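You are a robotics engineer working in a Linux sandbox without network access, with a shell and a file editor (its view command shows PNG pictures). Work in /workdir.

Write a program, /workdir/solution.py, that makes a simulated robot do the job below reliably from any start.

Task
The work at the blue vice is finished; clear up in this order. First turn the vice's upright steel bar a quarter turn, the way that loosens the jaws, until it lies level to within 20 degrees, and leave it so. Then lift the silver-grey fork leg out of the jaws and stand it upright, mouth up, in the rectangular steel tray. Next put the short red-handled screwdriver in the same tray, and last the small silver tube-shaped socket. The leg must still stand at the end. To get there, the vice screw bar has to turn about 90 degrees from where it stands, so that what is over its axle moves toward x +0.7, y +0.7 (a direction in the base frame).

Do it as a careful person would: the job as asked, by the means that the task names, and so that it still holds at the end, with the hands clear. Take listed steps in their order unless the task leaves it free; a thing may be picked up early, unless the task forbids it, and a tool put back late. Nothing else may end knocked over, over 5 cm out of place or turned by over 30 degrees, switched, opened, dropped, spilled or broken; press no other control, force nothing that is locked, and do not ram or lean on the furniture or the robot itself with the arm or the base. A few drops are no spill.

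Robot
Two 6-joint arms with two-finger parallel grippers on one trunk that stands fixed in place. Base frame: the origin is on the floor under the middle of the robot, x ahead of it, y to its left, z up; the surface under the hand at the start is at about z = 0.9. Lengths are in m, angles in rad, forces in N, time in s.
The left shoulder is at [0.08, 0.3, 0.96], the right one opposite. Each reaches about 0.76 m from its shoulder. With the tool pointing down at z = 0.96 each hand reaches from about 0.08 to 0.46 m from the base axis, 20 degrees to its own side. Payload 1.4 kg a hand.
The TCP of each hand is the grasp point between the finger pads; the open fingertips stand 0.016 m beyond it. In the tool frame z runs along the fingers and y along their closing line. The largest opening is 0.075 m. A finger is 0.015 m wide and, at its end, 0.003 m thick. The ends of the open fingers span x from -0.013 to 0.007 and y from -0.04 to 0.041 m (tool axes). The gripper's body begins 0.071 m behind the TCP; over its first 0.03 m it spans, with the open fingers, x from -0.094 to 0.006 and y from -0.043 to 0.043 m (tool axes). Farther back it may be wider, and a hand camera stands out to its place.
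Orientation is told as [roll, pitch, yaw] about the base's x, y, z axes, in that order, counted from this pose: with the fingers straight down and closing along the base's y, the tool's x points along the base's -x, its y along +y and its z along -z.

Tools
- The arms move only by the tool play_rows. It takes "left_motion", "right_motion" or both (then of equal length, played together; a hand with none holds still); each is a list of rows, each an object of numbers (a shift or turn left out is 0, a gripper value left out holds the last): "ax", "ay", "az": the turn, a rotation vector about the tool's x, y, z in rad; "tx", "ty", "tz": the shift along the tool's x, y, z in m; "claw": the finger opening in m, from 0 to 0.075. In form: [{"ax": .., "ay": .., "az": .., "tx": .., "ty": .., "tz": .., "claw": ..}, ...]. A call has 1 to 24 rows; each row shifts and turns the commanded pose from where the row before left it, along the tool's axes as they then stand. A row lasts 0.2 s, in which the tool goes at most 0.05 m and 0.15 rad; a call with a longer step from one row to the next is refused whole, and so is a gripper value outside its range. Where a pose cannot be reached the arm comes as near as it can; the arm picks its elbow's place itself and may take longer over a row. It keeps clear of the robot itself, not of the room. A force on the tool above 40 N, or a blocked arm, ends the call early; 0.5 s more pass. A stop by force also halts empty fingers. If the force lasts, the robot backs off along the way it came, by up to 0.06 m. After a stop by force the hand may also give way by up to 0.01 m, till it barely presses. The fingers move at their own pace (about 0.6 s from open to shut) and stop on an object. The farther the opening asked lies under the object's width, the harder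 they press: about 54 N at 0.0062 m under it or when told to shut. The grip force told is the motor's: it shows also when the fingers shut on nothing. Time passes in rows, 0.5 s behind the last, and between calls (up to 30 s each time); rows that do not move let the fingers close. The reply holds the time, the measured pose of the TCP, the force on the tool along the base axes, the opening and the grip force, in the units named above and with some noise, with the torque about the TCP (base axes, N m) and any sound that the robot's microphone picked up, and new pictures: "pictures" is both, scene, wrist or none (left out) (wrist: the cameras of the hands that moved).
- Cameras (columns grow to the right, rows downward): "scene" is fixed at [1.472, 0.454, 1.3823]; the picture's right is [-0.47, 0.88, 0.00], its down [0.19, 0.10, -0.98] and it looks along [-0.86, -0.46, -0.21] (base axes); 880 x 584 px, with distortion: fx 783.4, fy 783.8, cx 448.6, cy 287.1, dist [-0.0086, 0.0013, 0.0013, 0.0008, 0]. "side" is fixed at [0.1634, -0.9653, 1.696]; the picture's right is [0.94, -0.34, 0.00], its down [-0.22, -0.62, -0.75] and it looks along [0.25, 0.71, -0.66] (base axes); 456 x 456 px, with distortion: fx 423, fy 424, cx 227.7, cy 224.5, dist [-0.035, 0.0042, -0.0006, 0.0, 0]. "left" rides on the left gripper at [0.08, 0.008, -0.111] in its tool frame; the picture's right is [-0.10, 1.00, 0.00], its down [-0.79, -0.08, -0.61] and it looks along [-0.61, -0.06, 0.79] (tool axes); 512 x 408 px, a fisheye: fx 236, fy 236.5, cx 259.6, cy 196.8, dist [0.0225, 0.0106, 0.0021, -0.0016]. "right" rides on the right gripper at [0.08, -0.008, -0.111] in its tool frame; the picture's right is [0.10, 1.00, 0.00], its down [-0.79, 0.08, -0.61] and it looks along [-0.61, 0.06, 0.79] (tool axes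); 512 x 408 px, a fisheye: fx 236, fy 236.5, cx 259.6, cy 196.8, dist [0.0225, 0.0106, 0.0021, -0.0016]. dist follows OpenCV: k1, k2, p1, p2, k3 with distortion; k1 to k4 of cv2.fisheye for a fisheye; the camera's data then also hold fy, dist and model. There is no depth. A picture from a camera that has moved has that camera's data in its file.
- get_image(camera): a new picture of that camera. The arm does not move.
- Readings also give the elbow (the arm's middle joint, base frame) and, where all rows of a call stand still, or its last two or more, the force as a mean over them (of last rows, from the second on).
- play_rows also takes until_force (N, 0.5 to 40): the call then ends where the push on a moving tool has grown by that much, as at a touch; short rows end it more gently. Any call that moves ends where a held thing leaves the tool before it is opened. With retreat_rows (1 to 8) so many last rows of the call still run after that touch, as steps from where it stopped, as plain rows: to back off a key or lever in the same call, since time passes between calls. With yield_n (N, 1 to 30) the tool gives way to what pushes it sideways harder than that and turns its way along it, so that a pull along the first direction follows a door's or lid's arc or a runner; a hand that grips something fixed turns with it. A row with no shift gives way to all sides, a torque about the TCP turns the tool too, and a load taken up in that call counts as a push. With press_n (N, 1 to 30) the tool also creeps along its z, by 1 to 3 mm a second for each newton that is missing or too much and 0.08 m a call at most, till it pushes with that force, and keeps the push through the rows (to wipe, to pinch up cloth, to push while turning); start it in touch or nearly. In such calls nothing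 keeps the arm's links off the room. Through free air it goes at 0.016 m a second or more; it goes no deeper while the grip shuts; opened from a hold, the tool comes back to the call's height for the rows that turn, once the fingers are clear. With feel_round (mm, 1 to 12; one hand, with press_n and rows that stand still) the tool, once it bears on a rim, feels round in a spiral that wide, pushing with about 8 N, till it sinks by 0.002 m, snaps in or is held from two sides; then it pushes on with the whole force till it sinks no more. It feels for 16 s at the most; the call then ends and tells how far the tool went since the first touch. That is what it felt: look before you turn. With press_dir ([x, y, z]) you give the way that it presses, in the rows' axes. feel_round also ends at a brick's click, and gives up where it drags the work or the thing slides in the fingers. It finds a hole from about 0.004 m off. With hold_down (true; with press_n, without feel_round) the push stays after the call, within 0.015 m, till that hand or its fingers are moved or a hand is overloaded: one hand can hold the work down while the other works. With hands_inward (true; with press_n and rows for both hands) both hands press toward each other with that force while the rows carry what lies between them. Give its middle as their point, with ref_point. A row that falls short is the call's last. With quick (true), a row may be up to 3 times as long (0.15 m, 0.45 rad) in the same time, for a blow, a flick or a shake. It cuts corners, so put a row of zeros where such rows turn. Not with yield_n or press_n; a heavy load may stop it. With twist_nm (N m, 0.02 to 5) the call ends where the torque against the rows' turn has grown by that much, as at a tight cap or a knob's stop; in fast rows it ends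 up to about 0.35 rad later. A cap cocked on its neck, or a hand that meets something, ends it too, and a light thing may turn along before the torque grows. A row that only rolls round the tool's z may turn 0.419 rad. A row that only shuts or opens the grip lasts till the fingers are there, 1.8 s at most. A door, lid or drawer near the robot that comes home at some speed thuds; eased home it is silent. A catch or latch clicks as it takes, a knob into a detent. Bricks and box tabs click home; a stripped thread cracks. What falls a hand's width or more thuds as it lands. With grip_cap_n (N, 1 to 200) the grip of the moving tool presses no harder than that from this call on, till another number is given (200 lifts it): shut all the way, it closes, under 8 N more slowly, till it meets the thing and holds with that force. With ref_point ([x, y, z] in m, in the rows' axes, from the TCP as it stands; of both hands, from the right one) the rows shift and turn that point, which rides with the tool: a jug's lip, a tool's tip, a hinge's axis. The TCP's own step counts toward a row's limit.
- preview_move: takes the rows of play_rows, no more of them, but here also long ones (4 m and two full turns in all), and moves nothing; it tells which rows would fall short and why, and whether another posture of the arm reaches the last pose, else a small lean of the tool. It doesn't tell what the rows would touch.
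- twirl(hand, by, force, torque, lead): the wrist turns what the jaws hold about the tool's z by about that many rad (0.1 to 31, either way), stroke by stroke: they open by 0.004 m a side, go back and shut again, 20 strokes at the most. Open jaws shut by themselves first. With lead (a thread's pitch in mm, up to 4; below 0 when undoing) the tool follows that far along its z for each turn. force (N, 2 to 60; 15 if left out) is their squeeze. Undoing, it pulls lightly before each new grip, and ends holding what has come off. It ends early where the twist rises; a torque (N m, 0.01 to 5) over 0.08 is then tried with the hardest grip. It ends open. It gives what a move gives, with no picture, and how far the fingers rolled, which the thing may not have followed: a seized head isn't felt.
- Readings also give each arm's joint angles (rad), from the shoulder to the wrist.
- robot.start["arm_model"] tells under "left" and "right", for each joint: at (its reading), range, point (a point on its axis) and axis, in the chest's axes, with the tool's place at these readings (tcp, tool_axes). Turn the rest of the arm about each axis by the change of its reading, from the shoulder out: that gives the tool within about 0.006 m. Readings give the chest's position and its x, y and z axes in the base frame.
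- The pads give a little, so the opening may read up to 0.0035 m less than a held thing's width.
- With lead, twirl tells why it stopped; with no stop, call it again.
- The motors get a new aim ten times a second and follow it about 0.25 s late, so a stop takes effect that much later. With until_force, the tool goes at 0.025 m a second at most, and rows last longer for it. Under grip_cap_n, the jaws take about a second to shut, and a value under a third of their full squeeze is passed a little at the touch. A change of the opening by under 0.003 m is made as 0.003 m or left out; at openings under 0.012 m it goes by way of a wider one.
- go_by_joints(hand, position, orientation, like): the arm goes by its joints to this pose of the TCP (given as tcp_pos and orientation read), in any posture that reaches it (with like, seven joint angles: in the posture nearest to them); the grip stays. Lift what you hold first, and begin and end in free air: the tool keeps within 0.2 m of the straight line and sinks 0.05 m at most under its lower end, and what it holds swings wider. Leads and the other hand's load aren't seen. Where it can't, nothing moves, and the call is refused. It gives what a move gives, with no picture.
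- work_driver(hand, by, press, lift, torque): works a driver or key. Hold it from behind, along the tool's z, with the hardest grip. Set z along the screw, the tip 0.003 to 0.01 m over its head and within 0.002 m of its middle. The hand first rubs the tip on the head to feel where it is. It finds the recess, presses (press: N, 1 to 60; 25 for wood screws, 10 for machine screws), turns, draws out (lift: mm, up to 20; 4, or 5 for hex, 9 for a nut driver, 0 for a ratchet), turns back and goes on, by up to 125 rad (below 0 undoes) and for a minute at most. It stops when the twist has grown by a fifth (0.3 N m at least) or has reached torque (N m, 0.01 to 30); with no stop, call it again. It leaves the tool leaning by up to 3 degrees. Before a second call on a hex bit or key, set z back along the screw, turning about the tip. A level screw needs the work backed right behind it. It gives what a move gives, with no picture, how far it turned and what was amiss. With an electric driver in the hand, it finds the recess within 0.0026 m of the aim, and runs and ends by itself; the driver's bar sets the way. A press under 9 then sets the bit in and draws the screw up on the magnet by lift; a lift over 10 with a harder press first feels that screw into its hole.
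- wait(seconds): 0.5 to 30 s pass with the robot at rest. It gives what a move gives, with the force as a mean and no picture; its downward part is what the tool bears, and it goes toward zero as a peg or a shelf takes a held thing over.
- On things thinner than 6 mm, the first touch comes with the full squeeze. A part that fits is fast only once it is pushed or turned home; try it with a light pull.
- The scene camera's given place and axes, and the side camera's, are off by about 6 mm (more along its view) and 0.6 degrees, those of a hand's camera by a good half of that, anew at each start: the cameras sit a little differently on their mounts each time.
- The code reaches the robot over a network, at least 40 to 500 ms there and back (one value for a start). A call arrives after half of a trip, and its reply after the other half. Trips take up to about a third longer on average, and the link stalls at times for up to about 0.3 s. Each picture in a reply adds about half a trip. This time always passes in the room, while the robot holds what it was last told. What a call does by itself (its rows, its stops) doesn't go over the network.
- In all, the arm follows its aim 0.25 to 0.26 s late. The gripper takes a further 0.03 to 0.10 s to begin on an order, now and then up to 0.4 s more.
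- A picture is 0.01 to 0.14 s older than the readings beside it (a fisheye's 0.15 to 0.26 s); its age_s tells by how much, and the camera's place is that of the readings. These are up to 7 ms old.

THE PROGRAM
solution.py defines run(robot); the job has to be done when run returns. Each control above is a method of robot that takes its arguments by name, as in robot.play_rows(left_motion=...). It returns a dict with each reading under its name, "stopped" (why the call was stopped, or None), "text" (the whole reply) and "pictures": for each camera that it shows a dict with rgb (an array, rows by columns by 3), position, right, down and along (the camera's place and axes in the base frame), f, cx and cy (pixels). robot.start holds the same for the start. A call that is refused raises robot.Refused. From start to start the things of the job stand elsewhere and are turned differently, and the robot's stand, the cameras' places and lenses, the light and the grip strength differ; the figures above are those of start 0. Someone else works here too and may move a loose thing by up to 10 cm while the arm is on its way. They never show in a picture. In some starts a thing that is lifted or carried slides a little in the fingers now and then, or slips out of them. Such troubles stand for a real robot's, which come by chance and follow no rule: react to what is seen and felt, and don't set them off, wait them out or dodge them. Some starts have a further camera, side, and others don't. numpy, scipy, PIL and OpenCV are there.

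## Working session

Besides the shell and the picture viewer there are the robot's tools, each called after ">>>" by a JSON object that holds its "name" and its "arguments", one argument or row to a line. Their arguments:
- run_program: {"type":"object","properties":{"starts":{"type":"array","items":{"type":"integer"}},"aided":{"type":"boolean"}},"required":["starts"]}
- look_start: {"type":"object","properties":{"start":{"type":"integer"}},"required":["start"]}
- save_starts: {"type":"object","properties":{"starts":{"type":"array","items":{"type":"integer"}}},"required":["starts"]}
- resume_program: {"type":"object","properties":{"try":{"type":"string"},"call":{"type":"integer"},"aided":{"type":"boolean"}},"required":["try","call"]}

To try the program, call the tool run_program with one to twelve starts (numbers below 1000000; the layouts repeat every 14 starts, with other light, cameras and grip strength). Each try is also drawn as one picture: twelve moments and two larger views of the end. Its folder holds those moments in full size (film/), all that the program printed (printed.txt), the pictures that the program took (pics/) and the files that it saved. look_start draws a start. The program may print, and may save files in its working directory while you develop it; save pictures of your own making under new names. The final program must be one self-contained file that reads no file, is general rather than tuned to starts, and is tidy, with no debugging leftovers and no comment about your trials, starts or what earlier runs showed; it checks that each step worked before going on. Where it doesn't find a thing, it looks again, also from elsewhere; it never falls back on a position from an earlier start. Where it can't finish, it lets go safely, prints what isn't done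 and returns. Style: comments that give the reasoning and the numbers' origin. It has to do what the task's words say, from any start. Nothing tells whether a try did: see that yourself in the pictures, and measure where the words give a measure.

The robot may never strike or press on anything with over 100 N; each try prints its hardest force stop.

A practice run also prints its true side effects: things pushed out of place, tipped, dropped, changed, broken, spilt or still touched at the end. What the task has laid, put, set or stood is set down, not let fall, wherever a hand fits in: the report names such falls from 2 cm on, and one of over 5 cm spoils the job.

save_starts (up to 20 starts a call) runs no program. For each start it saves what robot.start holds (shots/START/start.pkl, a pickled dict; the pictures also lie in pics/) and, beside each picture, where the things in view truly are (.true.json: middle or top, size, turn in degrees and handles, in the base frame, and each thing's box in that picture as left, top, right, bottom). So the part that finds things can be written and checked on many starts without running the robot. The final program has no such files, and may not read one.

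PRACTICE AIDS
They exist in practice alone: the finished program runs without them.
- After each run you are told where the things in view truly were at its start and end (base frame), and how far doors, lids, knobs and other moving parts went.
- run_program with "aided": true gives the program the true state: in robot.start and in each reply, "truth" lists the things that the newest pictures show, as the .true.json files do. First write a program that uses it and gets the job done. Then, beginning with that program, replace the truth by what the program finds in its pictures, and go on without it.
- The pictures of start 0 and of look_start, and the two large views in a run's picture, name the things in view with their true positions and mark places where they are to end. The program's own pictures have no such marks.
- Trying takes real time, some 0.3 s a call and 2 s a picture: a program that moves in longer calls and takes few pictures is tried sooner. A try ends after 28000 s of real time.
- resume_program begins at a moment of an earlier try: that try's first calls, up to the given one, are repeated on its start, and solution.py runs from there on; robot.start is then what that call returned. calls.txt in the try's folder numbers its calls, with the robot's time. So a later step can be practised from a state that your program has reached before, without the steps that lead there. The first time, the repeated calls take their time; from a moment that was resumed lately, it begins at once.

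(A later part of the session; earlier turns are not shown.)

```bash
cd /workdir && cat build.sh && wc -l src/*.py && cat src/a_geometry.py src/b_vision.py
```

```text
#!/bin/bash
cd /workdir; cat src/[a-z]_*.py > core.py
if [ "$1" = final ]; then cp core.py solution.py; else cat core.py dbg.py > solution.py; fi
python -c "import ast;ast.parse(open('solution.py').read())"
  261 src/a_geometry.py
  175 src/b_vision.py
  155 src/c_arm.py
  245 src/d_sight.py
  139 src/e_motion.py
  120 src/f_job.py
   50 src/g_bar.py
  148 src/h_leg.py
  257 src/i_small.py
   37 src/j_run.py
 1587 total
"""Clear up at the vice: loosen it, stand the fork leg in the tray, put in screwdriver and socket.

The hands truly lie up to 6 degrees and 2 cm from where they are read, so nothing is aimed by the
readings alone.  Simple solid models of the things are fitted to the edges in the pictures, and one
Kalman filter turns these fits into the places of the things and the errors of arms and cameras.
Every step looks again just before it touches anything, and looks afterwards whether it worked.

Units are m, rad and N; only the solid models are written in mm.
"""
import collections
import contextlib
import itertools

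import cv2
import numpy as np
from scipy.spatial import ConvexHull
from scipy.spatial.transform import Rotation

BENCH = 0.9  # height of the work surface, from the robot's data
DEG = np.pi / 180
UP = np.array([0.0, 0.0, 1.0])
TOOL_DOWN = np.diag([-1.0, 1.0, -1.0])  # the tool's axes at roll = pitch = yaw = 0


class GiveUp(Exception):
    """The job can't be finished; the text tells why."""


# ------------------------------------------------------------------------------------- geometry

def turn(vector):
    """Rotation matrix of a rotation vector."""
    return cv2.Rodrigues(np.asarray(vector, float))[0]


def turn_vector(matrix):
    return Rotation.from_matrix(matrix).as_rotvec()


def norm(v):
    return np.linalg.norm(v, axis=-1)


def unit(v):
    return v / norm(v)[..., None]


def bearing(v):
    """Direction of a vector about the vertical."""
    return np.arctan2(v[1], v[0])


def wrap(angle, period=2 * np.pi):
    return (angle + period / 2) % period - period / 2


def tool_axes(heading, tilt, roll=0.0):
    """The fingers swung from straight down by tilt toward heading, then rolled about themselves."""
    return turn([0, 0, heading]) @ turn([0, -tilt, 0]) @ TOOL_DOWN @ turn([0, 0, roll])


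class Pose:
    """A place p with axes R (in columns)."""

    def __init__(self, p=(0, 0, 0), R=np.eye(3)):
        self.p, self.R = np.array(p, float), R

    def __matmul__(self, other):
        return Pose(self.outer(other.p), self.R @ other.R)

    def inverse(self):
        return Pose(-self.p @ self.R, self.R.T)

    def outer(self, points):
        return np.asarray(points, float) @ self.R.T + self.p

    def inner(self, points):
        return (np.asarray(points, float) - self.p) @ self.R

    def shifted(self, shift):
        return Pose(self.p + shift, self.R)

    def backed(self, distance):
        """Moved back along its own z, as a hand is before it reaches in."""
        return self.shifted(-distance * self.R[:, 2])

    def nudged(self, twist):
        """Shifted by twist[:3] and turned about its own origin by twist[3:], in outer axes."""
        return Pose(self.p + twist[:3], turn(twist[3:]) @ self.R)

    def twist_to(self, other):
        return np.r_[other.p - self.p, turn_vector(other.R @ self.R.T)]

    @property
    def yaw(self):
        return bearing(self.R[:, 0])

    @property
    def lean(self):
        return np.arccos(min(self.R[2, 2], 1.0))


def lever(offset):
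    """Matrix that carries a twist over to a point at this offset."""
    carried = np.eye(6)
    carried[:3, 3:] = np.cross(offset, np.eye(3))
    return carried


# --------------------------------------------------------------------------------- solid models

class Shape:
    """A solid made of convex parts, each a colour name with its corner points in mm."""

    def __init__(self, parts):
        self.colours = np.array([colour for colour, _ in parts] + ["none"])
        corners = np.concatenate([points for _, points in parts]) / 1000
        self.middle, self.size = (corners.min(0) + corners.max(0)) / 2, norm(np.ptp(corners, axis=0))
        self.planes, edges = [], []
        for part, (_, points) in enumerate(parts):
            hull = ConvexHull(points / 1000)
            faces = hull.equations
            self.planes.append(np.unique(faces.round(6), axis=0))
            for face, neighbours in enumerate(hull.neighbors):
                for corner, other in enumerate(neighbours):
                    if other > face and faces[face, :3] @ faces[other, :3] < 0.9999:
                        ends = hull.points[np.delete(hull.simplices[face], corner)]
                        edges.append(np.r_[part, ends.ravel(), faces[face], faces[other]])
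        self.edges = np.array(edges)

    def distance(self, points):
        """A lower bound of each point's distance from the solid."""
        return np.min([(points @ e[:, :3].T + e[:, 3]).max(-1) for e in self.planes], axis=0)

    def cast(self, eye, rays):
        """For each part and ray, the multiple of the ray at which it enters the part."""
        depth = np.empty((len(self.planes), len(rays)))
        for part, e in enumerate(self.planes):
            slope = rays @ e[:, :3].T + 1e-12
            at = -(e[:, :3] @ eye + e[:, 3]) / slope
            enter = np.where(slope < 0, at, -np.inf).max(1)
            leave = np.where(slope > 0, at, np.inf).min(1)
            depth[part] = np.where((enter < leave) & (enter > 0), enter, np.inf)
        return depth

    def outline(self, eye, spacing):
        """Points on the visible outlines, spacing rad apart: place, normal, colour in and out."""
        edges = self.edges
        edges = edges[(edges[:, 7:11] @ np.r_[eye, 1]) * (edges[:, 11:] @ np.r_[eye, 1]) < 0]
        lengths = norm(unit(edges[:, 1:4] - eye) - unit(edges[:, 4:7] - eye)) / spacing
        marks = np.r_[0, np.cumsum(lengths)]
        steps = np.arange(0.5, marks[-1])
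        index = np.searchsorted(marks, steps) - 1
        edges, share = edges[index], (steps - marks[index]) / lengths[index]
        part, along = edges[:, 0].astype(int), edges[:, 4:7] - edges[:, 1:4]
        points = edges[:, 1:4] + along * share[:, None]
        normals = unit(np.cross(along, points - eye))
        normals *= np.sign((normals * (edges[:, 7:10] + edges[:, 11:14])).sum(1))[:, None]
        # An edge shows if a ray just inside it meets its own part first and one just outside it
        # meets another colour, no nearer (4 mm allow for parts that touch).
        reach = norm(points - eye)
        aside = normals * reach[:, None] * spacing / 6
        within, without = (self.cast(eye, points - eye + s * aside) for s in (-1, 1))
        behind = self.colours[np.where(np.isfinite(without.min(0)), without.argmin(0), -1)]
        shows = (np.isfinite(within.min(0)) & (within.argmin(0) == part)
                 & (behind != self.colours[part]) & (without.min(0) > 1 - 0.004 / reach))
        return points[shows], normals[shows], self.colours[part][shows], behind[shows]


def box(xs, ys, zs):
    return np.array(list(itertools.product(xs, ys, zs)), float)


def prism(profile, half_width):
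    """An (x, z) profile drawn out along y."""
    return np.array([[x, y, z] for x, z in profile for y in (-half_width, half_width)], float)


def slab(outline, bottom, top):
    return np.array([[x, y, z] for x, y in outline for z in (bottom, top)], float)


def lathe(profile, sides=20):
    """A (z, radius) profile spun about z."""
    angles = np.arange(sides) * 2 * np.pi / sides
    return np.array([[r * np.cos(a), r * np.sin(a), z] for z, r in profile for a in angles])


def lathe_x(profile, sides=14):
    return lathe(profile, sides)[:, [2, 0, 1]]


def padded(points, radius):
    """Corner points grown by a radius, which bevels the edges."""
    ways = np.array([way for way in itertools.product((-1, 0, 1), repeat=3) if np.abs(way).sum() in (1, 2)])
    return (points[:, None] + radius * unit(ways)).reshape(-1, 3)


def rounded(half_x, half_y, radius, steps=7):
    """Outline of a rectangle with round corners."""
    quarter = np.linspace(0, np.pi / 2, steps)
    return np.array([[sx * (half_x - radius + radius * np.cos(a)),
                      sy * (half_y - radius + radius * np.sin(a))]
                     for sx in (-1, 1) for sy in (-1, 1) for a in quarter])


# All sizes are those of the things themselves, measured in calibrated pictures.
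# Vice: the origin is on the bench under the clamped leg, x runs from the bar into the bench.
VICE = Shape([
    ("blue", slab(rounded(63.5, 83.8, 18.5, 4) + [76.8, 0], 0, 13)),
    ("blue", padded(box((36.5, 128.4), (-34, 34), (13, 63.7)), 7)),
    ("blue", padded(prism([(36.5, 63.7), (72, 63.7), (49.6, 118), (36.5, 118)], 34), 7)),
    ("blue", padded(prism([(-30, 33), (-70.7, 33), (-70.7, 64.6), (-48.5, 121), (-30, 121)], 33), 4)),
    ("blue", box((26.7, 44), (-70.6, 70.6), (98, 123.7))),
    ("blue", box((-44, -26.7), (-70.6, 70.6), (98, 123.7))),
    ("steel", box((19, 26.7), (-71, 71), (101, 123.8))),
    ("steel", box((-26.7, -19), (-71, 71), (101, 123.8))),
    ("steel", box((-30, 36), (-21.6, 21.6), (28, 62))),
    ("steel", lathe_x([(-104, 14.5), (-71, 14.5)]) + [0, 0, 46])])
JAW_TOP = 0.124
SLIDE_TOP = 0.062  # the clamped leg stands on the vice's slide
AXLE = np.array([-0.093, 0.0, 0.046])  # middle of the bar, in the vice's frame

BAR = Shape([("steel", lathe([(s * 14, 4.7), (s * 73, 4.7)], 12)) for s in (-1, 1)]
            + [("steel", lathe([(s * 71, 4.7), (s * 75, 6.2), (s * 83, 1)], 12)) for s in (-1, 1)])

# Leg: the origin is the grip point, on the round tube between the upper lug and the flare.
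GRIP_HEIGHT = 0.255
LEG = Shape([("steel", part - [0, 0, 1000 * GRIP_HEIGHT]) for part in (
    slab(rounded(19.4, 19.4, 4.2, 2), 0, 181),
    lathe([(181, 19), (264, 19)], 24),
    lathe([(264, 19), (291, 24.5), (324, 24.5)], 24),
    lathe_x([(-7, 7.8), (7, 7.8)]) + [0, 30, 227.3],
    lathe_x([(-7, 5.8), (7, 5.8)]) + [0, -36, 92.5],
    lathe_x([(-7, 5.8), (7, 5.8)]) + [0, -36, 156],
    box((-4, 4), (0, 31), (221.4, 233.4)),
    box((-4, 4), (-33.6, 0), (92.5, 156.7)))])

# Tray: only the rim's outer edge is modelled; the origin is on the bench, x is the short way.
TRAY_RIM, TRAY_FLOOR = np.array([0.1025, 0.1405]), np.array([0.0765, 0.1145])  # half sizes
TRAY_CORNER, FLOOR_HEIGHT, RIM_HEIGHT = 0.035, 0.004, 0.033
TRAY = Shape([("grey", 1000 * slab(rounded(*TRAY_RIM, TRAY_CORNER), RIM_HEIGHT - 0.002, RIM_HEIGHT))])

# Screwdriver: the origin is in the middle of the handle, x runs to the tip.
DRIVER = Shape([("red", lathe_x([(-28, 6), (-25, 10.5), (-19, 12), (0, 12), (14, 9)])),
                ("red", lathe_x([(14, 9), (22, 10.5), (28, 8)])),
                ("steel", lathe_x([(28, 2.5), (82, 2.5)], 8))])

# Socket: the origin is in its middle, x runs to its mouth.  Its side mirrors the bench, so the rim
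# and the hole show best.
SOCKET = Shape([("steel", lathe_x([(-16, 11.5), (15, 11.5)], 20)),
                ("grey", lathe_x([(15, 11.5), (16, 11.5)], 20)),
                ("dark", lathe_x([(16, 8.5), (16.2, 8.5)], 20))])

# How the small things rest: the height of their middles, and their axes at a yaw of zero.
LYING, STANDING = Pose(0.012 * UP), Pose(0.016 * UP, turn([0, -90 * DEG, 0]))

# The wide open fingers in the tool's frame, as cross-sections at the tip and 24 and 51 mm from it.
FINGER_SECTIONS = [box((-5.5, 7), (37.5, 40.6), [16]), box((-18, 7), (37.5, 45.5), [-8]),
                   box((-39, 7), (37.5, 56.3), [-35])]
FINGERS = Shape([("dark", np.concatenate(FINGER_SECTIONS[i:i + 2]) * [1, s, 1]) for i in (0, 1) for s in (-1, 1)])


# --------------------------------------------------------------------------------------- vision

def sample(image, pixels):
    """The image's values at sub-pixel places (cv2.remap wants them as a narrow 2-D block)."""
    flat = np.asarray(pixels, np.float32).reshape(-1, 2)
    block = np.resize(flat, (len(flat) // 256 + 1, 256, 2))
    values = cv2.remap(image, block[..., 0], block[..., 1], cv2.INTER_LINEAR,
                       borderMode=cv2.BORDER_REPLICATE)
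    return values.reshape((-1,) + image.shape[2:])[:len(flat)].reshape(pixels.shape[:-1] + image.shape[2:])


CUES = ("blue", "grey", "red", "dark")


class Picture:
    """One camera picture with its lens and its colour cues."""

    def __init__(self, camera, data):
        self.camera = camera
        axes = np.array([data["right"], data["down"], data["along"]], float).T
        self.told_pose = Pose(data["position"], Rotation.from_matrix(axes).as_matrix())
        self.focal = np.array([data["f"], data.get("fy", data["f"])])
        self.centre = np.array([data["cx"], data["cy"]])
        self.dist = np.array(data.get("dist", np.zeros(5)), float)
        self.fisheye = data.get("model") == "fisheye"
        self.rgb = cv2.GaussianBlur(np.asarray(data["rgb"], np.float32), (0, 0), 0.5)
        # Ratios of colours don't depend on the light; the 12 keeps grain in the dark harmless.
        # log(blue / red) is about -0.35 on the bench's wood, 0 on steel and over 0.6 on the vice.
        red, green, blue = np.log(cv2.GaussianBlur(self.rgb, (0, 0), 0.6) + 12).transpose(2, 0, 1)
        self.cues = np.dstack([np.clip((blue - red - 0.3) / 0.35, 0, 1),
                               np.clip((blue - red) / 0.35, -2, 0.6),
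                               np.clip((red - green - 0.35) / 0.4, 0, 1),
                               -(red + green + blue) / 3])

    def project(self, points):
        """Pixels of points given in the camera's frame."""
        k = self.dist
        if self.fisheye:
            radius = norm(points[..., :2]) + 1e-12
            angle = np.arctan2(radius, points[..., 2])
            bent = angle * np.polyval(np.r_[k[3::-1], 1], angle ** 2)
            return points[..., :2] * (bent / radius)[..., None] * self.focal + self.centre
        x, y = np.moveaxis(np.clip(points[..., :2] / np.maximum(points[..., 2:], 1e-6), -1.2, 1.2), -1, 0)
        r2 = x * x + y * y
        gain = 1 + r2 * (k[0] + r2 * (k[1] + r2 * k[4]))
        return np.stack([x * gain + 2 * k[2] * x * y + k[3] * (r2 + 2 * x * x),
                         y * gain + 2 * k[3] * x * y + k[2] * (r2 + 2 * y * y)], -1) * self.focal + self.centre

    def ray(self, pixel):
        """Direction of a pixel in the camera's frame: the projection, undone by iteration."""
        ideal = (np.asarray(pixel, float) - self.centre) / self.focal
        for _ in range(6):
            r = norm(ideal)
            ray = np.r_[ideal * np.sinc(r / np.pi), np.cos(r)] if self.fisheye else np.r_[ideal, 1]
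            ideal = ideal + (pixel - self.project(ray)) / self.focal
        return unit(ray)

    def contains(self, pixels):
        inside = ((pixels > 4) & (pixels < np.array(self.rgb.shape[1::-1]) - 5)).all(-1)
        if self.fisheye:  # its image circle ends 65 degrees off the axis
            inside &= norm((pixels - self.centre) / self.focal) < 1.135
        return inside

    def blobs(self, cue):
        """Middle pixel and area of each patch of that colour, the largest first."""
        mask = (self.cues[..., CUES.index(cue)] > 0.5).astype(np.uint8)
        mask = cv2.morphologyEx(mask, cv2.MORPH_CLOSE, np.ones((5, 5), np.uint8))
        _, _, stats, middles = cv2.connectedComponentsWithStats(mask)
        return sorted(zip(middles[1:], stats[1:, cv2.CC_STAT_AREA]), key=lambda blob: -blob[1])


class EdgeFit:
    """The twist that lays a shape's outline on the edges of a picture.

    prior is the twist's covariance and hidden tells which points of the room the camera can't see.
    share is the part of the visible outline that found its edge, count the number of those points.
    """

    def __init__(self, picture, camera, shape, pose, prior, hidden):
        self.picture, self.camera, self.shape, self.pose = picture, camera, shape, pose
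        self.prior, self.hidden = prior, hidden
        self.twist, self.covariance = np.zeros(6), prior
        self.share, self.count, self.visible = 0.0, 0, 0
        # About a hundred points round the thing, but none closer than the blur of the lens.
        scale = picture.focal[0] / norm(pose.outer(shape.middle) - camera.p)
        self.spacing = np.clip(shape.size * scale / 50, 1.5, 5.0)
        self.widest = np.clip(shape.size * scale / 12, 1.5, 6.0)
        self.tolerance = np.clip(0.001 * scale, 1.0, 2.0)  # px; the models are good to 1 mm
        if self.trace(2 * self.spacing):
            self.search()
            for radius in (min(self.widest + 1, 4), min(self.widest + 1, 3), 2.5, 2):
                self.share, self.count = 0.0, 0
                if self.trace(self.spacing):
                    self.refine(max(radius, 1.5 * self.tolerance))

    def pixels(self, twist, points):
        return self.picture.project((self.camera.inverse() @ self.pose.nudged(twist)).outer(points))

    def trace(self, spacing):
        """Work out the visible outline at the present twist; False if there is next to none."""
        pose = self.pose.nudged(self.twist)
        eye = pose.inner(self.camera.p)
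        points, normals, inside, outside = self.shape.outline(eye, spacing / self.picture.focal[0])
        keep = self.picture.contains(self.pixels(self.twist, points)) & ~self.hidden(pose.outer(points))
        self.visible = keep.sum()
        if self.visible < 8:
            return False
        self.points, normals, inside, outside = points[keep], normals[keep], inside[keep], outside[keep]
        self.at = self.pixels(self.twist, self.points)
        self.across = unit(self.pixels(self.twist, self.points + 1e-4 * normals) - self.at)
        # The cue that should fall off across each edge; all zero where only a contrast is expected.
        self.expect = (inside[:, None] == CUES) * 1.0
        self.expect[outside == "blue"] = [-1, 0, 0, 0]
        return True

    def evidence(self, step):
        """How well the step of the cues from inside to outside agrees with the expected one."""
        return np.where(self.expect.any(1), np.clip((step * self.expect).sum(-1), -1, 1),
                        np.minimum(np.abs(step).sum(-1), 0.5))

    def search(self):
        """Try random twists from the prior, then ever closer to the best ones on ever finer edges."""
        rng = np.random.default_rng(0)
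        root = np.linalg.cholesky(self.prior)
        best, spread = np.zeros((1, 6)), 1.0
        for scale, tries in zip(np.geomspace(self.widest, 1.2, 5), (1200, 500, 400, 300, 300)):
            draws = best[rng.integers(len(best), size=tries)] + spread * rng.normal(size=(tries, 6))
            draws[:len(best)] = best
            twists = draws @ root.T
            turned = self.points @ (Rotation.from_rotvec(twists[:, 3:]).as_matrix() @ self.pose.R).transpose(0, 2, 1)
            at = self.picture.project(self.camera.inner(turned + self.pose.p + twists[:, None, :3]))
            cues = cv2.GaussianBlur(self.picture.cues, (0, 0), 0.6 * scale)
            step = sample(cues, at - scale * self.across) - sample(cues, at + scale * self.across)
            score = (self.evidence(step) * self.picture.contains(at)).sum(1) - 0.2 * (draws ** 2).sum(1)
            best, spread = draws[np.argsort(-score)[:12]], spread * 0.45
        self.twist = root @ best[0]

    def find_edges(self, radius):
        """The best edge within radius px across each outline point, and how clear it is (0 to 1)."""
        offsets = np.arange(-round(2 * radius) - 4, round(2 * radius) + 5) / 2
        line = self.at[:, None] + offsets[:, None] * self.across[:, None]
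        along = self.across[:, None, ::-1] * [-1.2, 1.2]
        rgb, cues = (np.mean([sample(image, line + k * along) for k in (-1, 0, 1)], axis=0)
                     for image in (self.picture.rgb, self.picture.cues))
        contrast = 2 * norm(rgb[:, 6:-2] - rgb[:, 2:-6]) / (rgb[:, 6:-2] + rgb[:, 2:-6] + 60).mean(2)
        agrees = self.evidence((cues[:, :-8] - cues[:, 8:]).swapaxes(0, 1)).T
        agrees = np.where(self.expect.any(1)[:, None], np.clip(agrees / 0.35, 0, 1.3), 0.8)
        offsets = offsets[5:-5]
        before, here, after = contrast[:, :-2], contrast[:, 1:-1], contrast[:, 2:]
        clear = ((here >= before) & (here > after)) * np.minimum(here / 0.25, 1) * agrees[:, 1:-1]
        pick = np.arange(len(clear)), (clear * np.exp(-(offsets / radius) ** 2)).argmax(1)
        peak = 0.25 * (before - after)[pick] / np.minimum((before - 2 * here + after)[pick], -1e-6)
        found = self.at + (offsets[pick[1]] + np.clip(peak, -0.5, 0.5))[:, None] * self.across
        return found, np.minimum(clear[pick], 1) * (clear[pick] > 0.3)

    def refine(self, radius):
        """Least squares on the distances to the found edges, with outliers weighted down."""
        found, clear = self.find_edges(radius)

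        def misses(twist):
            return ((self.pixels(twist, self.points) - found) * self.across).sum(1)

        stiffness = np.linalg.inv(self.prior)
        for _ in range(4):
            miss = misses(self.twist)
            slopes = np.array([misses(self.twist + 1e-5 * e) - miss for e in np.eye(6)]) / 1e-5
            # An edge is good to half the tolerance, but neighbours err alike, so it counts as 1.5.
            weights = clear / (1 + (miss / (0.3 * radius)) ** 2) / (1.5 * self.tolerance) ** 2
            self.covariance = np.linalg.inv((slopes * weights) @ slopes.T + stiffness)
            self.twist = self.twist - self.covariance @ (slopes @ (weights * miss) + stiffness @ self.twist)
        self.agreeing = (clear > 0) & (np.abs(misses(self.twist)) < self.tolerance)
        self.count = self.agreeing.sum()
        self.share = self.count / self.visible
```

```bash
cd /workdir && cat src/c_arm.py src/e_motion.py
```

```text
# ----------------------------------------------------------------------------------- kinematics

JOINTS = [0, 1, 3, 4, 5, 6]  # the third of the seven told joints is fixed


class Chain:
    """One arm's kinematics, from robot.start["arm_model"]."""

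    def __init__(self, start, side):
        model = start["arm_model"][side]
        chest = Pose(start["chest position"], Rotation.from_matrix(np.transpose(start["chest axes"])).as_matrix())
        self.zero = np.array(model["at"])[JOINTS]
        self.low, self.high = np.array(model["range"])[JOINTS].T
        self.points = chest.outer(np.array(model["point"])[JOINTS])
        self.axes = unit(np.array(model["axis"])[JOINTS] @ chest.R.T)
        self.tool = chest @ Pose(model["tcp"], Rotation.from_matrix(np.transpose(model["tool_axes"])).as_matrix())

    def forward(self, q):
        """The tool's pose, a point on each joint's axis, and the tool's twist per joint angle."""
        p, R = np.zeros(3), np.eye(3)
        points, axes = np.empty((6, 3)), np.empty((6, 3))
        for i in range(6):
            points[i], axes[i] = p + R @ self.points[i], R @ self.axes[i]
            R = R @ turn(self.axes[i] * (q[i] - self.zero[i]))
            p = points[i] - R @ self.points[i]
        tool = Pose(p, R) @ self.tool
        return tool, points, np.c_[np.cross(axes, tool.p - points), axes].T

    def solve(self, pose, q, offsets, margin):
        """Joint readings near q that give this pose, margin rad inside their ranges, or None."""
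        scale = np.array([1, 1, 1, 0.2, 0.2, 0.2])  # a rad weighs as much as the hand is long
        for _ in range(40):
            tool, _, slopes = self.forward(q + offsets)
            miss, slopes = tool.twist_to(pose) * scale, slopes * scale[:, None]
            if norm(miss) < 2e-4:
                return q
            step = np.linalg.solve(slopes.T @ slopes + 1e-4 * np.eye(6), slopes.T @ miss)
            q = np.clip(q + step * min(1, 0.4 / np.abs(step).max()), self.low + margin, self.high - margin)
        return None

    def balls(self, q, opening):
        """Centres and radii of balls that cover fingers, palm, wrist, camera and both links."""
        tool, points, _ = self.forward(q)
        hand = hand_balls(opening)
        links = np.r_[np.linspace(points[1], points[2], 6), np.linspace(points[2], points[3], 7)]
        return np.r_[tool.outer(hand[:, :3]), links], np.r_[hand[:, 3], np.full(len(links), 0.045)]


# (x, y, z, radius) in the tool's frame, from the gripper's data; a finger's y counts from its pad.
FINGER_BALLS = [(-0.001, 0.002, 0.009, 0.009), (-0.003, 0.003, -0.004, 0.011), (-0.007, 0.005, -0.020, 0.015),
                (-0.012, 0.012, -0.043, 0.022), (-0.040, 0.012, -0.048, 0.022), (-0.070, 0.012, -0.055, 0.020)]
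HAND_BALLS = ([(x, y, -0.080, 0.025) for x in (-0.016, -0.072) for y in (-0.028, 0, 0.028)]
              + [(-0.044, 0, -0.120, 0.034), (-0.044, 0, -0.166, 0.040), (-0.100, 0, -0.166, 0.040),
                 (-0.044, 0, -0.205, 0.042), (0.030, 0, -0.122, 0.010), (0.058, 0, -0.122, 0.010),
                 (0.090, 0, -0.122, 0.020)])


def hand_balls(opening):
    return np.array([(x, s * (opening / 2 + y), z, r) for s in (-1, 1) for x, y, z, r in FINGER_BALLS] + HAND_BALLS)


# --------------------------------------------------------------------------------------- belief

def spread(shift, angle):
    """Standard deviations of a twist; each of the two may be one number or three."""
    return np.r_[np.broadcast_to(shift, 3), np.broadcast_to(angle, 3)]


class Belief:
    """One Kalman filter over the errors of all frames: hands, cameras and things.

    A frame rides on a parent (or on the room) at a nominal pose, which its six errors correct.
    A hand's nominal pose comes from its joint readings, corrected by the joints' offsets.
    """

    # Wrist joints are read some 2 degrees off, the big ones under 1, and the arm's foot 7 mm.
    ARM_ERRORS = np.r_[np.array([0.8, 0.8, 0.8, 2.2, 2.2, 2.2]) * DEG, [0.008] * 3]
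    # What is left over changes with the posture.
    POSTURE_ERROR = spread(0.0025, 0.35 * DEG)
    # A fit's own bias: the solid models are simpler than the things.
    FIT_ERROR = spread(0.0006, 0.12 * DEG)

    def __init__(self):
        self.x, self.P = np.zeros(0), np.zeros((0, 0))
        self.slots, self.frames, self.arms = {}, {}, {}

    def __getitem__(self, name):
        return self.x[self.slots[name]]

    def snapshot(self):
        return self.x.copy(), self.P.copy(), dict(self.slots), dict(self.frames)

    def restore(self, snapshot):
        self.x, self.P, self.slots, self.frames = (part.copy() for part in snapshot)

    def forget(self, name, sigma):
        """Start these errors afresh at zero, unrelated to all others."""
        if name not in self.slots:
            self.slots[name] = slice(len(self.x), len(self.x) + len(sigma))
            self.x, self.P = np.pad(self.x, (0, len(sigma))), np.pad(self.P, (0, len(sigma)))
        self.fade(name, 0.0, sigma)

    def fade(self, name, kept, sigma):
        """Keep only a part of these errors; the rest is drawn anew."""
        slot = self.slots[name]
        self.x[slot] *= kept
        self.P[slot] *= kept
        self.P[:, slot] *= kept
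        self.loosen(name, sigma * np.sqrt(1 - kept ** 2))

    def loosen(self, name, sigma):
        self.P[self.slots[name], self.slots[name]] += np.diag(np.square(sigma))

    def add_arm(self, arm):
        self.arms[arm.side] = arm
        self.forget(arm.side + " arm", self.ARM_ERRORS)
        self.forget(arm.side, self.POSTURE_ERROR)

    def place(self, name, pose, sigma, parent=None):
        self.frames[name] = parent, pose
        self.forget(name, sigma)

    def pose(self, name):
        if name in self.arms:
            return self.arms[name].true_pose(self.arms[name].q)
        parent, nominal = self.frames[name]
        return self.pose(parent) @ nominal.nudged(self[name]) if parent else nominal.nudged(self[name])

    def slopes(self, name, point):
        """The twist of a frame about a point, per unit of each error."""
        slopes = np.zeros((6, len(self.x)))
        slopes[:, self.slots[name]] = np.eye(6)
        parent = None if name in self.arms else self.frames[name][0]
        if name in self.arms:
            arm = self.arms[name]
            slopes[:, self.slots[name + " arm"]] = np.c_[arm.chain.forward(arm.q)[2], np.eye(6, 3)]
        elif parent:
            slopes = np.kron(np.eye(2), self.pose(parent).R) @ slopes
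        slopes = lever(point - self.pose(name).p) @ slopes
        return slopes + self.slopes(parent, point) if parent else slopes

    def relative(self, name, camera):
        """Slopes and covariance of the twist of a frame as a camera sees it."""
        point = self.pose(name).p
        slopes = self.slopes(name, point) - self.slopes(camera, point)
        return slopes, slopes @ self.P @ slopes.T + np.diag(self.FIT_ERROR ** 2)

    def update(self, name, camera, fit):
        """Share a fit's twist out among all the errors that could have caused it."""
        slopes, prior = self.relative(name, camera)
        gain = self.P @ slopes.T @ np.linalg.inv(prior)
        self.x += gain @ fit.twist
        self.P -= gain @ (prior - fit.covariance) @ gain.T


# --------------------------------------------------------------------------------------- motion

OPEN = 0.075
STRAIGHT_ELBOW = 0.24  # the elbow's reading with the arm stretched out
FAST, SLOW, CREEP = 0.035, 0.012, 0.004  # m per row of 0.2 s; a row turns 3.5 rad per m of that
STIFFNESS = np.array([80, 80, 80, 10, 10, 10])  # N m per rad, from the joints' sag under a weight


class Arm:
    """One arm: its readings, the pose that it was last told, and moves in true coordinates."""

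    def __init__(self, robot, side, belief):
        self.robot, self.side, self.belief = robot, side, belief
        self.chain = Chain(robot.start, side)
        self.foot = self.chain.points[0]
        self.sense = np.sign(self.chain.axes[0, 2])  # the arms' first joints turn opposite ways
        belief.add_arm(self)
        self.q = np.array(robot.start[side + "_joint angles"])[JOINTS]
        self.read(robot.start)
        self.aim = self.reading

    def read(self, reply):
        q = np.array(reply[self.side + "_joint angles"])[JOINTS]
        # The posture's error is a new one after about a radian of the joints' travel.
        self.belief.fade(self.side, np.exp(-norm(q - self.q)), Belief.POSTURE_ERROR)
        self.q = q
        axes = Rotation.from_euler("xyz", reply[self.side + "_orientation"]).as_matrix() @ TOOL_DOWN
        self.reading = Pose(reply[self.side + "_tcp_pos"], axes)
        self.opening = reply[self.side + "_grip_width"]
        self.force = np.array(reply[self.side + "_force"])

    @property
    def pose(self):
        return self.true_pose(self.q)

    def true_pose(self, q):
        errors = self.belief[self.side + " arm"]
        return self.chain.forward(q + errors[:6])[0].shifted(errors[6:]).nudged(self.belief[self.side])

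    def balls(self, q, opening=None):
        errors = self.belief[self.side + " arm"]
        centres, radii = self.chain.balls(q + errors[:6], self.opening if opening is None else opening)
        return centres + errors[6:] + self.belief[self.side][:3], radii

    def joints_for(self, pose, near=None, slack=0.03):
        """Readings at which the tool truly has this pose with so many rad left in all joints, or None."""
        errors = self.belief[self.side + " arm"]
        if near is None:  # a middling posture, facing the target
            near = np.array([self.sense * bearing(pose.p - self.foot), 0.3, 1.4, 0.3, np.pi / 2, 0.0])
        q = self.chain.solve(pose.nudged(-self.belief[self.side]).shifted(-errors[6:]), near, errors[:6], slack)
        return q if q is not None and q[2] > STRAIGHT_ELBOW + slack else None

    def line(self, poses, partly=False):
        """Joint path along straight lines through these poses; if it leaves the reach, None or the part before."""
        path, here = [self.q], self.pose
        for pose in poses:
            twist = here.twist_to(pose)
            steps = int(max(norm(twist[:3]) / 0.02, norm(twist[3:]) / 0.1)) + 1
            for step in range(1, steps + 1):
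                path.append(self.joints_for(here.nudged(twist * step / steps), path[-1]))
                if path[-1] is None:
                    return path[:-1] if partly else None
            here = pose
        return path

    def spare_reach(self, points, axes):
        """How much longer the arm is than it has to be for the tool to have these poses.

        By the arm's model the last two axes cross at (-44, 0, -166) mm in the tool's frame, 75 mm
        from the forearm's end, and the two long links span 512 mm with the elbow just bent.
        """
        wrist = points + axes @ [-0.044, 0, -0.166] - self.foot - self.belief[self.side + " arm"][6:]
        out = unit(wrist * [1, 1, 0])
        link = unit(out * (out @ axes[:, 2])[..., None] + axes[2, 2] * UP)
        return 0.512 - norm(wrist - 0.075 * link - 0.02 * out - 0.041 * UP)

    def aim_for(self, q, load=0.0):
        """The aim at which the soft joints stand at q while the hand bears this weight."""
        return self.chain.forward(q + load * self.chain.forward(q)[2][2] / STIFFNESS)[0]

    def follow(self, path, speed, weight=0.0, **options):
        """Play a joint path, eased at both ends; a weight is taken up before it and put down after it."""
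        if path is None:
            raise GiveUp(f"the {self.side} arm can't reach where it has to go")
        states = np.array([np.r_[path[0], 0]] + [np.r_[q, weight] for q in path] + [np.r_[path[-1], 0]])
        aims = [self.aim_for(state[:6], state[6]) for state in states]
        twists = np.array([a.twist_to(b) for a, b in zip(aims, aims[1:])])
        marks = np.r_[0, np.cumsum(np.maximum(norm(twists[:, :3]), norm(twists[:, 3:]) / 3.5) + 1e-9)]
        count = int(marks[-1] / speed) + 3
        steps = np.minimum(np.minimum(np.arange(count) + 1, count - np.arange(count)), 3)
        along = np.cumsum(steps) / steps.sum()
        states = np.transpose([np.interp(along * marks[-1], marks, column) for column in states.T])
        # The last aim lies a little off the path's beginning; that gap is closed on the way.
        gap = aims[0].twist_to(self.aim)
        return self.play([self.aim_for(state[:6], state[6]).nudged(gap * (1 - share))
                          for state, share in zip(states, along)], **options)

    def move(self, *poses, speed=SLOW, partly=False, **options):
        return self.follow(self.line(poses, partly), speed, **options)

    def play(self, aims, claw=None, **options):
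        """Send these aims as rows; False if the robot stopped or fell short on the way."""
        for first in range(0, len(aims), 24):
            rows = []
            for aim in aims[first:first + 24]:
                step = (self.aim.twist_to(aim).reshape(2, 3) @ self.aim.R).ravel()
                rows.append(dict(zip(("tx", "ty", "tz", "ax", "ay", "az"), map(float, step))))
                if claw is not None:
                    rows[-1]["claw"] = float(claw)
                self.aim = aim
            self.reply = self.robot.play_rows(**{self.side + "_motion": rows}, **options)
            self.read(self.reply)
            if self.reply["stopped"] or any("out of reach" in key for key in self.reply):
                self.aim = self.reading  # the robot now aims at where it is
                return False
        return True

    def rest(self, **options):
        """Stand still till the readings do too, so that a picture belongs to them."""
        for _ in range(4):
            before = self.reading
            self.play([self.aim], **options)
            if norm(before.twist_to(self.reading) * [1, 1, 1, 0.2, 0.2, 0.2]) < 0.002:
                break
        return self.reply

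    def settle(self, pose, within=0.004):
        """Friction leaves the tool short of its aim: aim past by most of what is missing, a few times."""
        for _ in range(3):
            miss = self.pose.twist_to(pose)
            if norm(miss[:3]) < within and norm(miss[3:]) < 1.5 * DEG:
                break
            miss /= max(1 / 0.7, norm(miss[:3]) / 0.015, norm(miss[3:]) / 0.08)
            self.play([self.aim.nudged(miss / 2), self.aim.nudged(miss), self.aim.nudged(miss)])

    def grip(self, opening, **options):
        self.play([self.aim], claw=opening, **options)
```

```bash
cd /workdir && cat src/d_sight.py
```

```text
# ------------------------------------------------------------------------------- finding things

SHAPES = {"vice": VICE, "bar": BAR, "leg": LEG, "tray": TRAY, "screwdriver": DRIVER, "socket": SOCKET}
LOOSE = ("tray", "screwdriver", "socket")
# A fit is trusted when this share of the visible outline, and this many points, lie on edges.
TRUSTED = {"vice": (0.55, 30), "bar": (0.45, 14), "leg": (0.55, 20), "tray": (0.6, 35),
           "screwdriver": (0.55, 20), "socket": (0.5, 20)}
BAR_PLAY = spread((0.0015, 0.0003, 0.0003), (6 * DEG, 0.001, 0.001))  # it screws out 1.5 mm as it turns


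def beyond_rim(points):
    """How far points in the tray's frame lie outside its outline, seen from above (inside: < 0)."""
    corner = np.abs(points[..., :2]) - (TRAY_RIM - TRAY_CORNER)
    return norm(np.maximum(corner, 0)) + np.minimum(corner.max(-1), 0) - TRAY_CORNER


def floor_grid(margin, step):
    """Points of the tray's floor in its frame, at most step apart and this far from its edge."""
    xs, ys = (np.linspace(-half, half, int(2 * half / step) + 2) for half in TRAY_FLOOR - margin)
    return box(xs, ys, [FLOOR_HEIGHT])


def on_bench(shift, yaw):
    """Standard deviations of a thing that rests on the level bench."""
    return spread((shift, shift, 0.0007), (0.15 * DEG, 0.15 * DEG, yaw))


def votes(fits):
    """How strongly the pictures speak for a place (> 0); clutter alone gives a share of some 0.4."""
    return sum((fit.share - 0.4) * np.sqrt(fit.visible) for fit in fits if fit.visible >= 15)


def seen(fits):
    return any(fit.trusted for fit in fits) and votes(fits) > 0


class Sight:
    """Takes pictures and feeds what they show into the belief."""

    def __init__(self, robot, belief):
        self.robot, self.belief = robot, belief
        self.fixed = [camera for camera in ("scene", "side") if camera in robot.start["pictures"]]

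    def take(self, camera):
        if camera in self.fixed:
            reply = self.robot.get_image(camera=camera)
        else:
            reply = self.belief.arms[camera].rest(pictures="wrist")
        return self.register(Picture(camera, reply["pictures"][camera]))

    def register(self, picture):
        """Give the picture's camera its frame, with the mounting errors that the robot's data tell."""
        name, arm = picture.camera + " camera", self.belief.arms.get(picture.camera)
        if name not in self.belief.frames:
            self.belief.forget(name, spread(0.0035, 0.45 * DEG) if arm else spread(0.007, 0.6 * DEG))
        if arm:
            self.belief.frames[name] = arm.side, arm.chain.forward(arm.q)[0].inverse() @ picture.told_pose
        else:
            self.belief.frames[name] = None, picture.told_pose
        return picture

    def camera(self, picture):
        return self.belief.pose(picture.camera + " camera")

    def hidden(self, picture, points, name):
        """Which points lie behind an arm or a large thing, other than the one that is looked at."""
        eye = self.camera(picture).p
        reach, rays = norm(points - eye), unit(points - eye)
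        hidden = np.zeros(len(points), bool)
        for arm in self.belief.arms.values():
            for centre, radius in zip(*arm.balls(arm.q)):
                if norm(centre - eye) > radius + 0.025:  # the others are the camera itself
                    along = rays @ (centre - eye)
                    hidden |= (along > 0) & (along < reach) & (norm(centre - eye) ** 2 - along ** 2 < radius ** 2)
        for other in {"vice", "leg", "tray"} & set(self.belief.frames) - {name}:
            shape, pose = SHAPES[other], self.belief.pose(other)
            aside = norm(np.cross(rays, pose.outer(shape.middle) - eye))
            near = np.flatnonzero((aside < shape.size / 2) & ~hidden)
            if other == "tray":  # it is open at the top
                near = near[beyond_rim(pose.inner(points[near])) > 0]
            hidden[near] = shape.cast(pose.inner(eye), (points[near] - eye) @ pose.R).min(0) < 0.99
        return hidden

    def fit(self, picture, name):
        prior = self.belief.relative(name, picture.camera + " camera")[1]
        fit = EdgeFit(picture, self.camera(picture), SHAPES[name], self.belief.pose(name), prior,
                      lambda points: self.hidden(picture, points, name))
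        share, count = TRUSTED[name]
        # 30 is far beyond chance for a chi-square of six degrees of freedom.
        fit.trusted = fit.share >= share and fit.count >= count and fit.twist @ np.linalg.solve(prior, fit.twist) < 30
        return fit

    def track(self, picture, name):
        """Fit a thing where it is believed to be, and learn from the fit if it can be trusted."""
        fit = self.fit(picture, name)
        if fit.trusted:
            self.belief.update(name, picture.camera + " camera", fit)
        return fit

    def calibrate(self, picture):
        """Fix a hand camera's mount by its own open fingers, if they stand out from what is behind."""
        side, hand = picture.camera, self.belief.pose(picture.camera)
        fit = EdgeFit(picture, self.camera(picture), FINGERS, hand, self.belief.relative(side, side + " camera")[1],
                      lambda points: hand.inner(points)[:, 2] < -0.03)  # the model's cut is no edge
        if fit.share > 0.7:
            self.belief.update(side, side + " camera", fit)
        return fit.share > 0.7

    def discover(self, pictures, name):
        """Search whole pictures for a thing; if they show it, its old place is forgotten."""
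        guesses = {"vice": self.guess_vice, "bar": self.guess_bar, "leg": self.guess_leg, "tray": self.guess_tray,
                   "screwdriver": self.guess_driver, "socket": self.guess_socket}[name]
        before, found = self.belief.snapshot(), []
        for picture in pictures:
            for guess in list(guesses(picture)):
                doubt = self.doubt(name, guess[0].p)
                self.belief.place(name, *guess)
                if name == "vice":
                    self.furnish_vice()
                fits = [self.track(picture, name)]
                if fits[0].trusted:
                    fits += [self.track(other, name) for other in pictures if other is not picture]
                    found.append((votes(fits) - doubt, self.belief.snapshot()))
                self.belief.restore(before)
        best, after = max(found, key=lambda entry: entry[0], default=(0, None))
        if best > 0:
            self.belief.restore(after)
        return best > 0

    def doubt(self, name, points):
        """Votes against a loose thing's having got to these places: it is moved by 10 cm at the most."""
        if name not in LOOSE or name not in self.belief.frames:
            return 0.0
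        return np.maximum(norm(points - self.belief.pose(name).p) - 0.13, 0) / 0.04

    def furnish_vice(self):
        """The bar stands upright on its axle and the leg is clamped about the jaws' middle."""
        self.belief.place("bar", Pose(AXLE), BAR_PLAY, "vice")
        self.belief.place("leg", Pose((SLIDE_TOP + GRIP_HEIGHT) * UP),
                          spread((0.0005, 0.002, 0.001), (0.3 * DEG, 0.1 * DEG, 0.1 * DEG)), "vice")

    def on_open_bench(self, points):
        """The vice is bolted to the bench's front left corner; the arms reach 0.76 m."""
        local = self.belief.pose("vice").inner(points)
        reach = np.min([norm(points - arm.foot) for arm in self.belief.arms.values()], axis=0)
        return (local[..., 0] > 0) & (local[..., 1] < -0.09) & (reach < 0.76)

    def ground(self, point, yaw=0.0):
        """The level pose under a point on what a thing rests on there: vice, tray or bench."""
        height = SLIDE_TOP if self.in_jaws(point) else FLOOR_HEIGHT * self.in_tray(point)
        return Pose([point[0], point[1], BENCH + height], turn([0, 0, yaw]))

    def in_jaws(self, point):
        """Whether a point is over the gap between the jaws, which are 142 mm long."""
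        return (np.abs(self.belief.pose("vice").inner(point)[:2]) < (0.02, 0.071)).all()

    def in_tray(self, point):
        """Whether a point is over the tray, inside its 10 mm wide rim."""
        return "tray" in self.belief.frames and beyond_rim(self.belief.pose("tray").inner(point)) < -0.01

    def patches(self, picture, cue, height, areas):
        """Places at this height over the bench of colour patches whose area (m2) is in that range."""
        camera = self.camera(picture)
        for pixel, area in picture.blobs(cue):
            ray = camera.R @ picture.ray(pixel)
            reach = (BENCH + height - camera.p[2]) / min(ray[2], -1e-3)
            point = camera.p + reach * ray
            if areas[0] < area * (reach / picture.focal[0]) ** 2 < areas[1] and norm(point[:2]) < 1.0:
                yield point

    def guess_vice(self, picture):
        """A large blue patch, with the bar turned anyhow toward the robot."""
        for point in self.patches(picture, "blue", 0.07, (0.004, 0.05)):
            for yaw in np.arange(-80, 81, 20) * DEG:
                origin = point - turn([0, 0, yaw]) @ [0.035, 0, 0]  # most of the blue is behind the jaws
                yield Pose([origin[0], origin[1], BENCH], turn([0, 0, yaw])), on_bench(0.025, 9 * DEG)

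    def guess_bar(self, _):
        """The bar at any angle on its axle."""
        for angle in np.arange(0, 180, 15) * DEG:
            yield Pose(AXLE, turn([-angle, 0, 0])), BAR_PLAY, "vice"

    def guess_leg(self, _):
        """The leg upright in the jaws or anywhere in the tray, turned about as it was clamped."""
        vice = self.belief.pose("vice")
        for point in np.r_[[vice.p], self.belief.pose("tray").outer(floor_grid(0.03, 0.04))]:
            yield self.ground(point, vice.yaw).shifted(GRIP_HEIGHT * UP), on_bench(0.012, 25 * DEG)

    def guess_driver(self, picture):
        """A red patch as large as the handle is from its end or its side, turned any way."""
        for point in self.patches(picture, "red", 0.012, (0.0002, 0.0022)):
            if self.on_open_bench(point):
                for yaw in np.arange(0, 360, 30) * DEG:
                    yield self.ground(point, yaw) @ LYING, on_bench(0.006, 13 * DEG)

    def plan_view(self, picture, name, cell):
        """The picture laid flat at the height of the tray's rim, which is the socket's too.

        Gives the places, how much greyer and darker than the wood they look, and which are seen.
        """
        vice, camera = self.belief.pose("vice"), self.camera(picture)
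        x, y = np.meshgrid(np.arange(-0.06, 0.5, cell), np.arange(-0.95, 0.2, cell), indexing="ij")
        points = vice.outer(np.dstack([x, y, np.full_like(x, RIM_HEIGHT)]))
        pixels = picture.project(camera.inner(points))
        shown = picture.contains(pixels)
        shown[shown] = ~self.hidden(picture, points[shown], name)
        cues = sample(picture.cues, pixels)
        wood = np.percentile(cues[shown, 1], 20) if shown.any() else 0  # the least grey in sight
        return points, cues[..., 1] - np.float32(wood), cues[..., 3], shown.astype(np.float32)

    def guess_tray(self, picture):
        """The places where a grey rectangle of the tray's size stands out best from the wood."""
        cell = 0.006
        points, grey, _, shown = self.plan_view(picture, "tray", cell)
        grey = (np.clip(grey / 0.7, 0, 1) - 0.6) * shown
        grid = np.dstack(np.meshgrid(*[np.arange(-32, 33) * cell] * 2, indexing="ij"))
        peaks = []
        for yaw in np.arange(0, 180, 10) * DEG:
            beyond = beyond_rim(grid @ turn([0, 0, yaw])[:2, :2])
            within, rim, around = beyond < 0, np.abs(beyond + 0.012) < 0.012, np.abs(beyond - 0.012) < 0.012
            kernel = rim / rim.sum() + 0.5 * within / within.sum() - around / around.sum()
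            score = cv2.filter2D(grey, -1, kernel, borderType=cv2.BORDER_CONSTANT)
            peaks.append((score.max(), np.unravel_index(score.argmax(), score.shape), yaw))
        for score, index, yaw in sorted(peaks, reverse=True)[:3]:
            if score > 0.3:
                axes = turn([0, 0, self.belief.pose("vice").yaw + yaw])
                yield Pose([*points[index][:2], BENCH], axes), on_bench(0.012, 5 * DEG)

    def guess_socket(self, picture):
        """Small spots that are greyer or darker than nearly all that lies 2 cm round them."""
        points, grey, dark, shown = self.plan_view(picture, "socket", 0.003)
        spot = cv2.blur(grey + 0.7 * dark, (4, 4))
        ring = [np.roll(spot, np.round([7 * np.cos(a), 7 * np.sin(a)]).astype(int), (0, 1))
                for a in np.arange(12) * 30 * DEG]
        score = (spot - np.sort(ring, axis=0)[-4]) * cv2.erode(shown, np.ones((7, 7), np.uint8))
        score = (score - 0.1 * self.doubt("socket", points)) * self.on_open_bench(points)
        peaks = np.argwhere((score == cv2.dilate(score, np.ones((9, 9), np.uint8))) & (score > 0.2))
        for index in sorted(map(tuple, peaks), key=lambda index: -score[index])[:4]:
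            yield self.ground(points[index]) @ STANDING, on_bench(0.004, 0.01)
            # After a slip it may lie; the spot is then 15 mm lower, so farther along the line of sight.
            ray = points[index] - self.camera(picture).p
            for yaw in np.arange(0, 360, 45) * DEG:
                yield self.ground(points[index] - 0.015 * ray / ray[2], yaw) @ LYING, on_bench(0.006, 20 * DEG)
```

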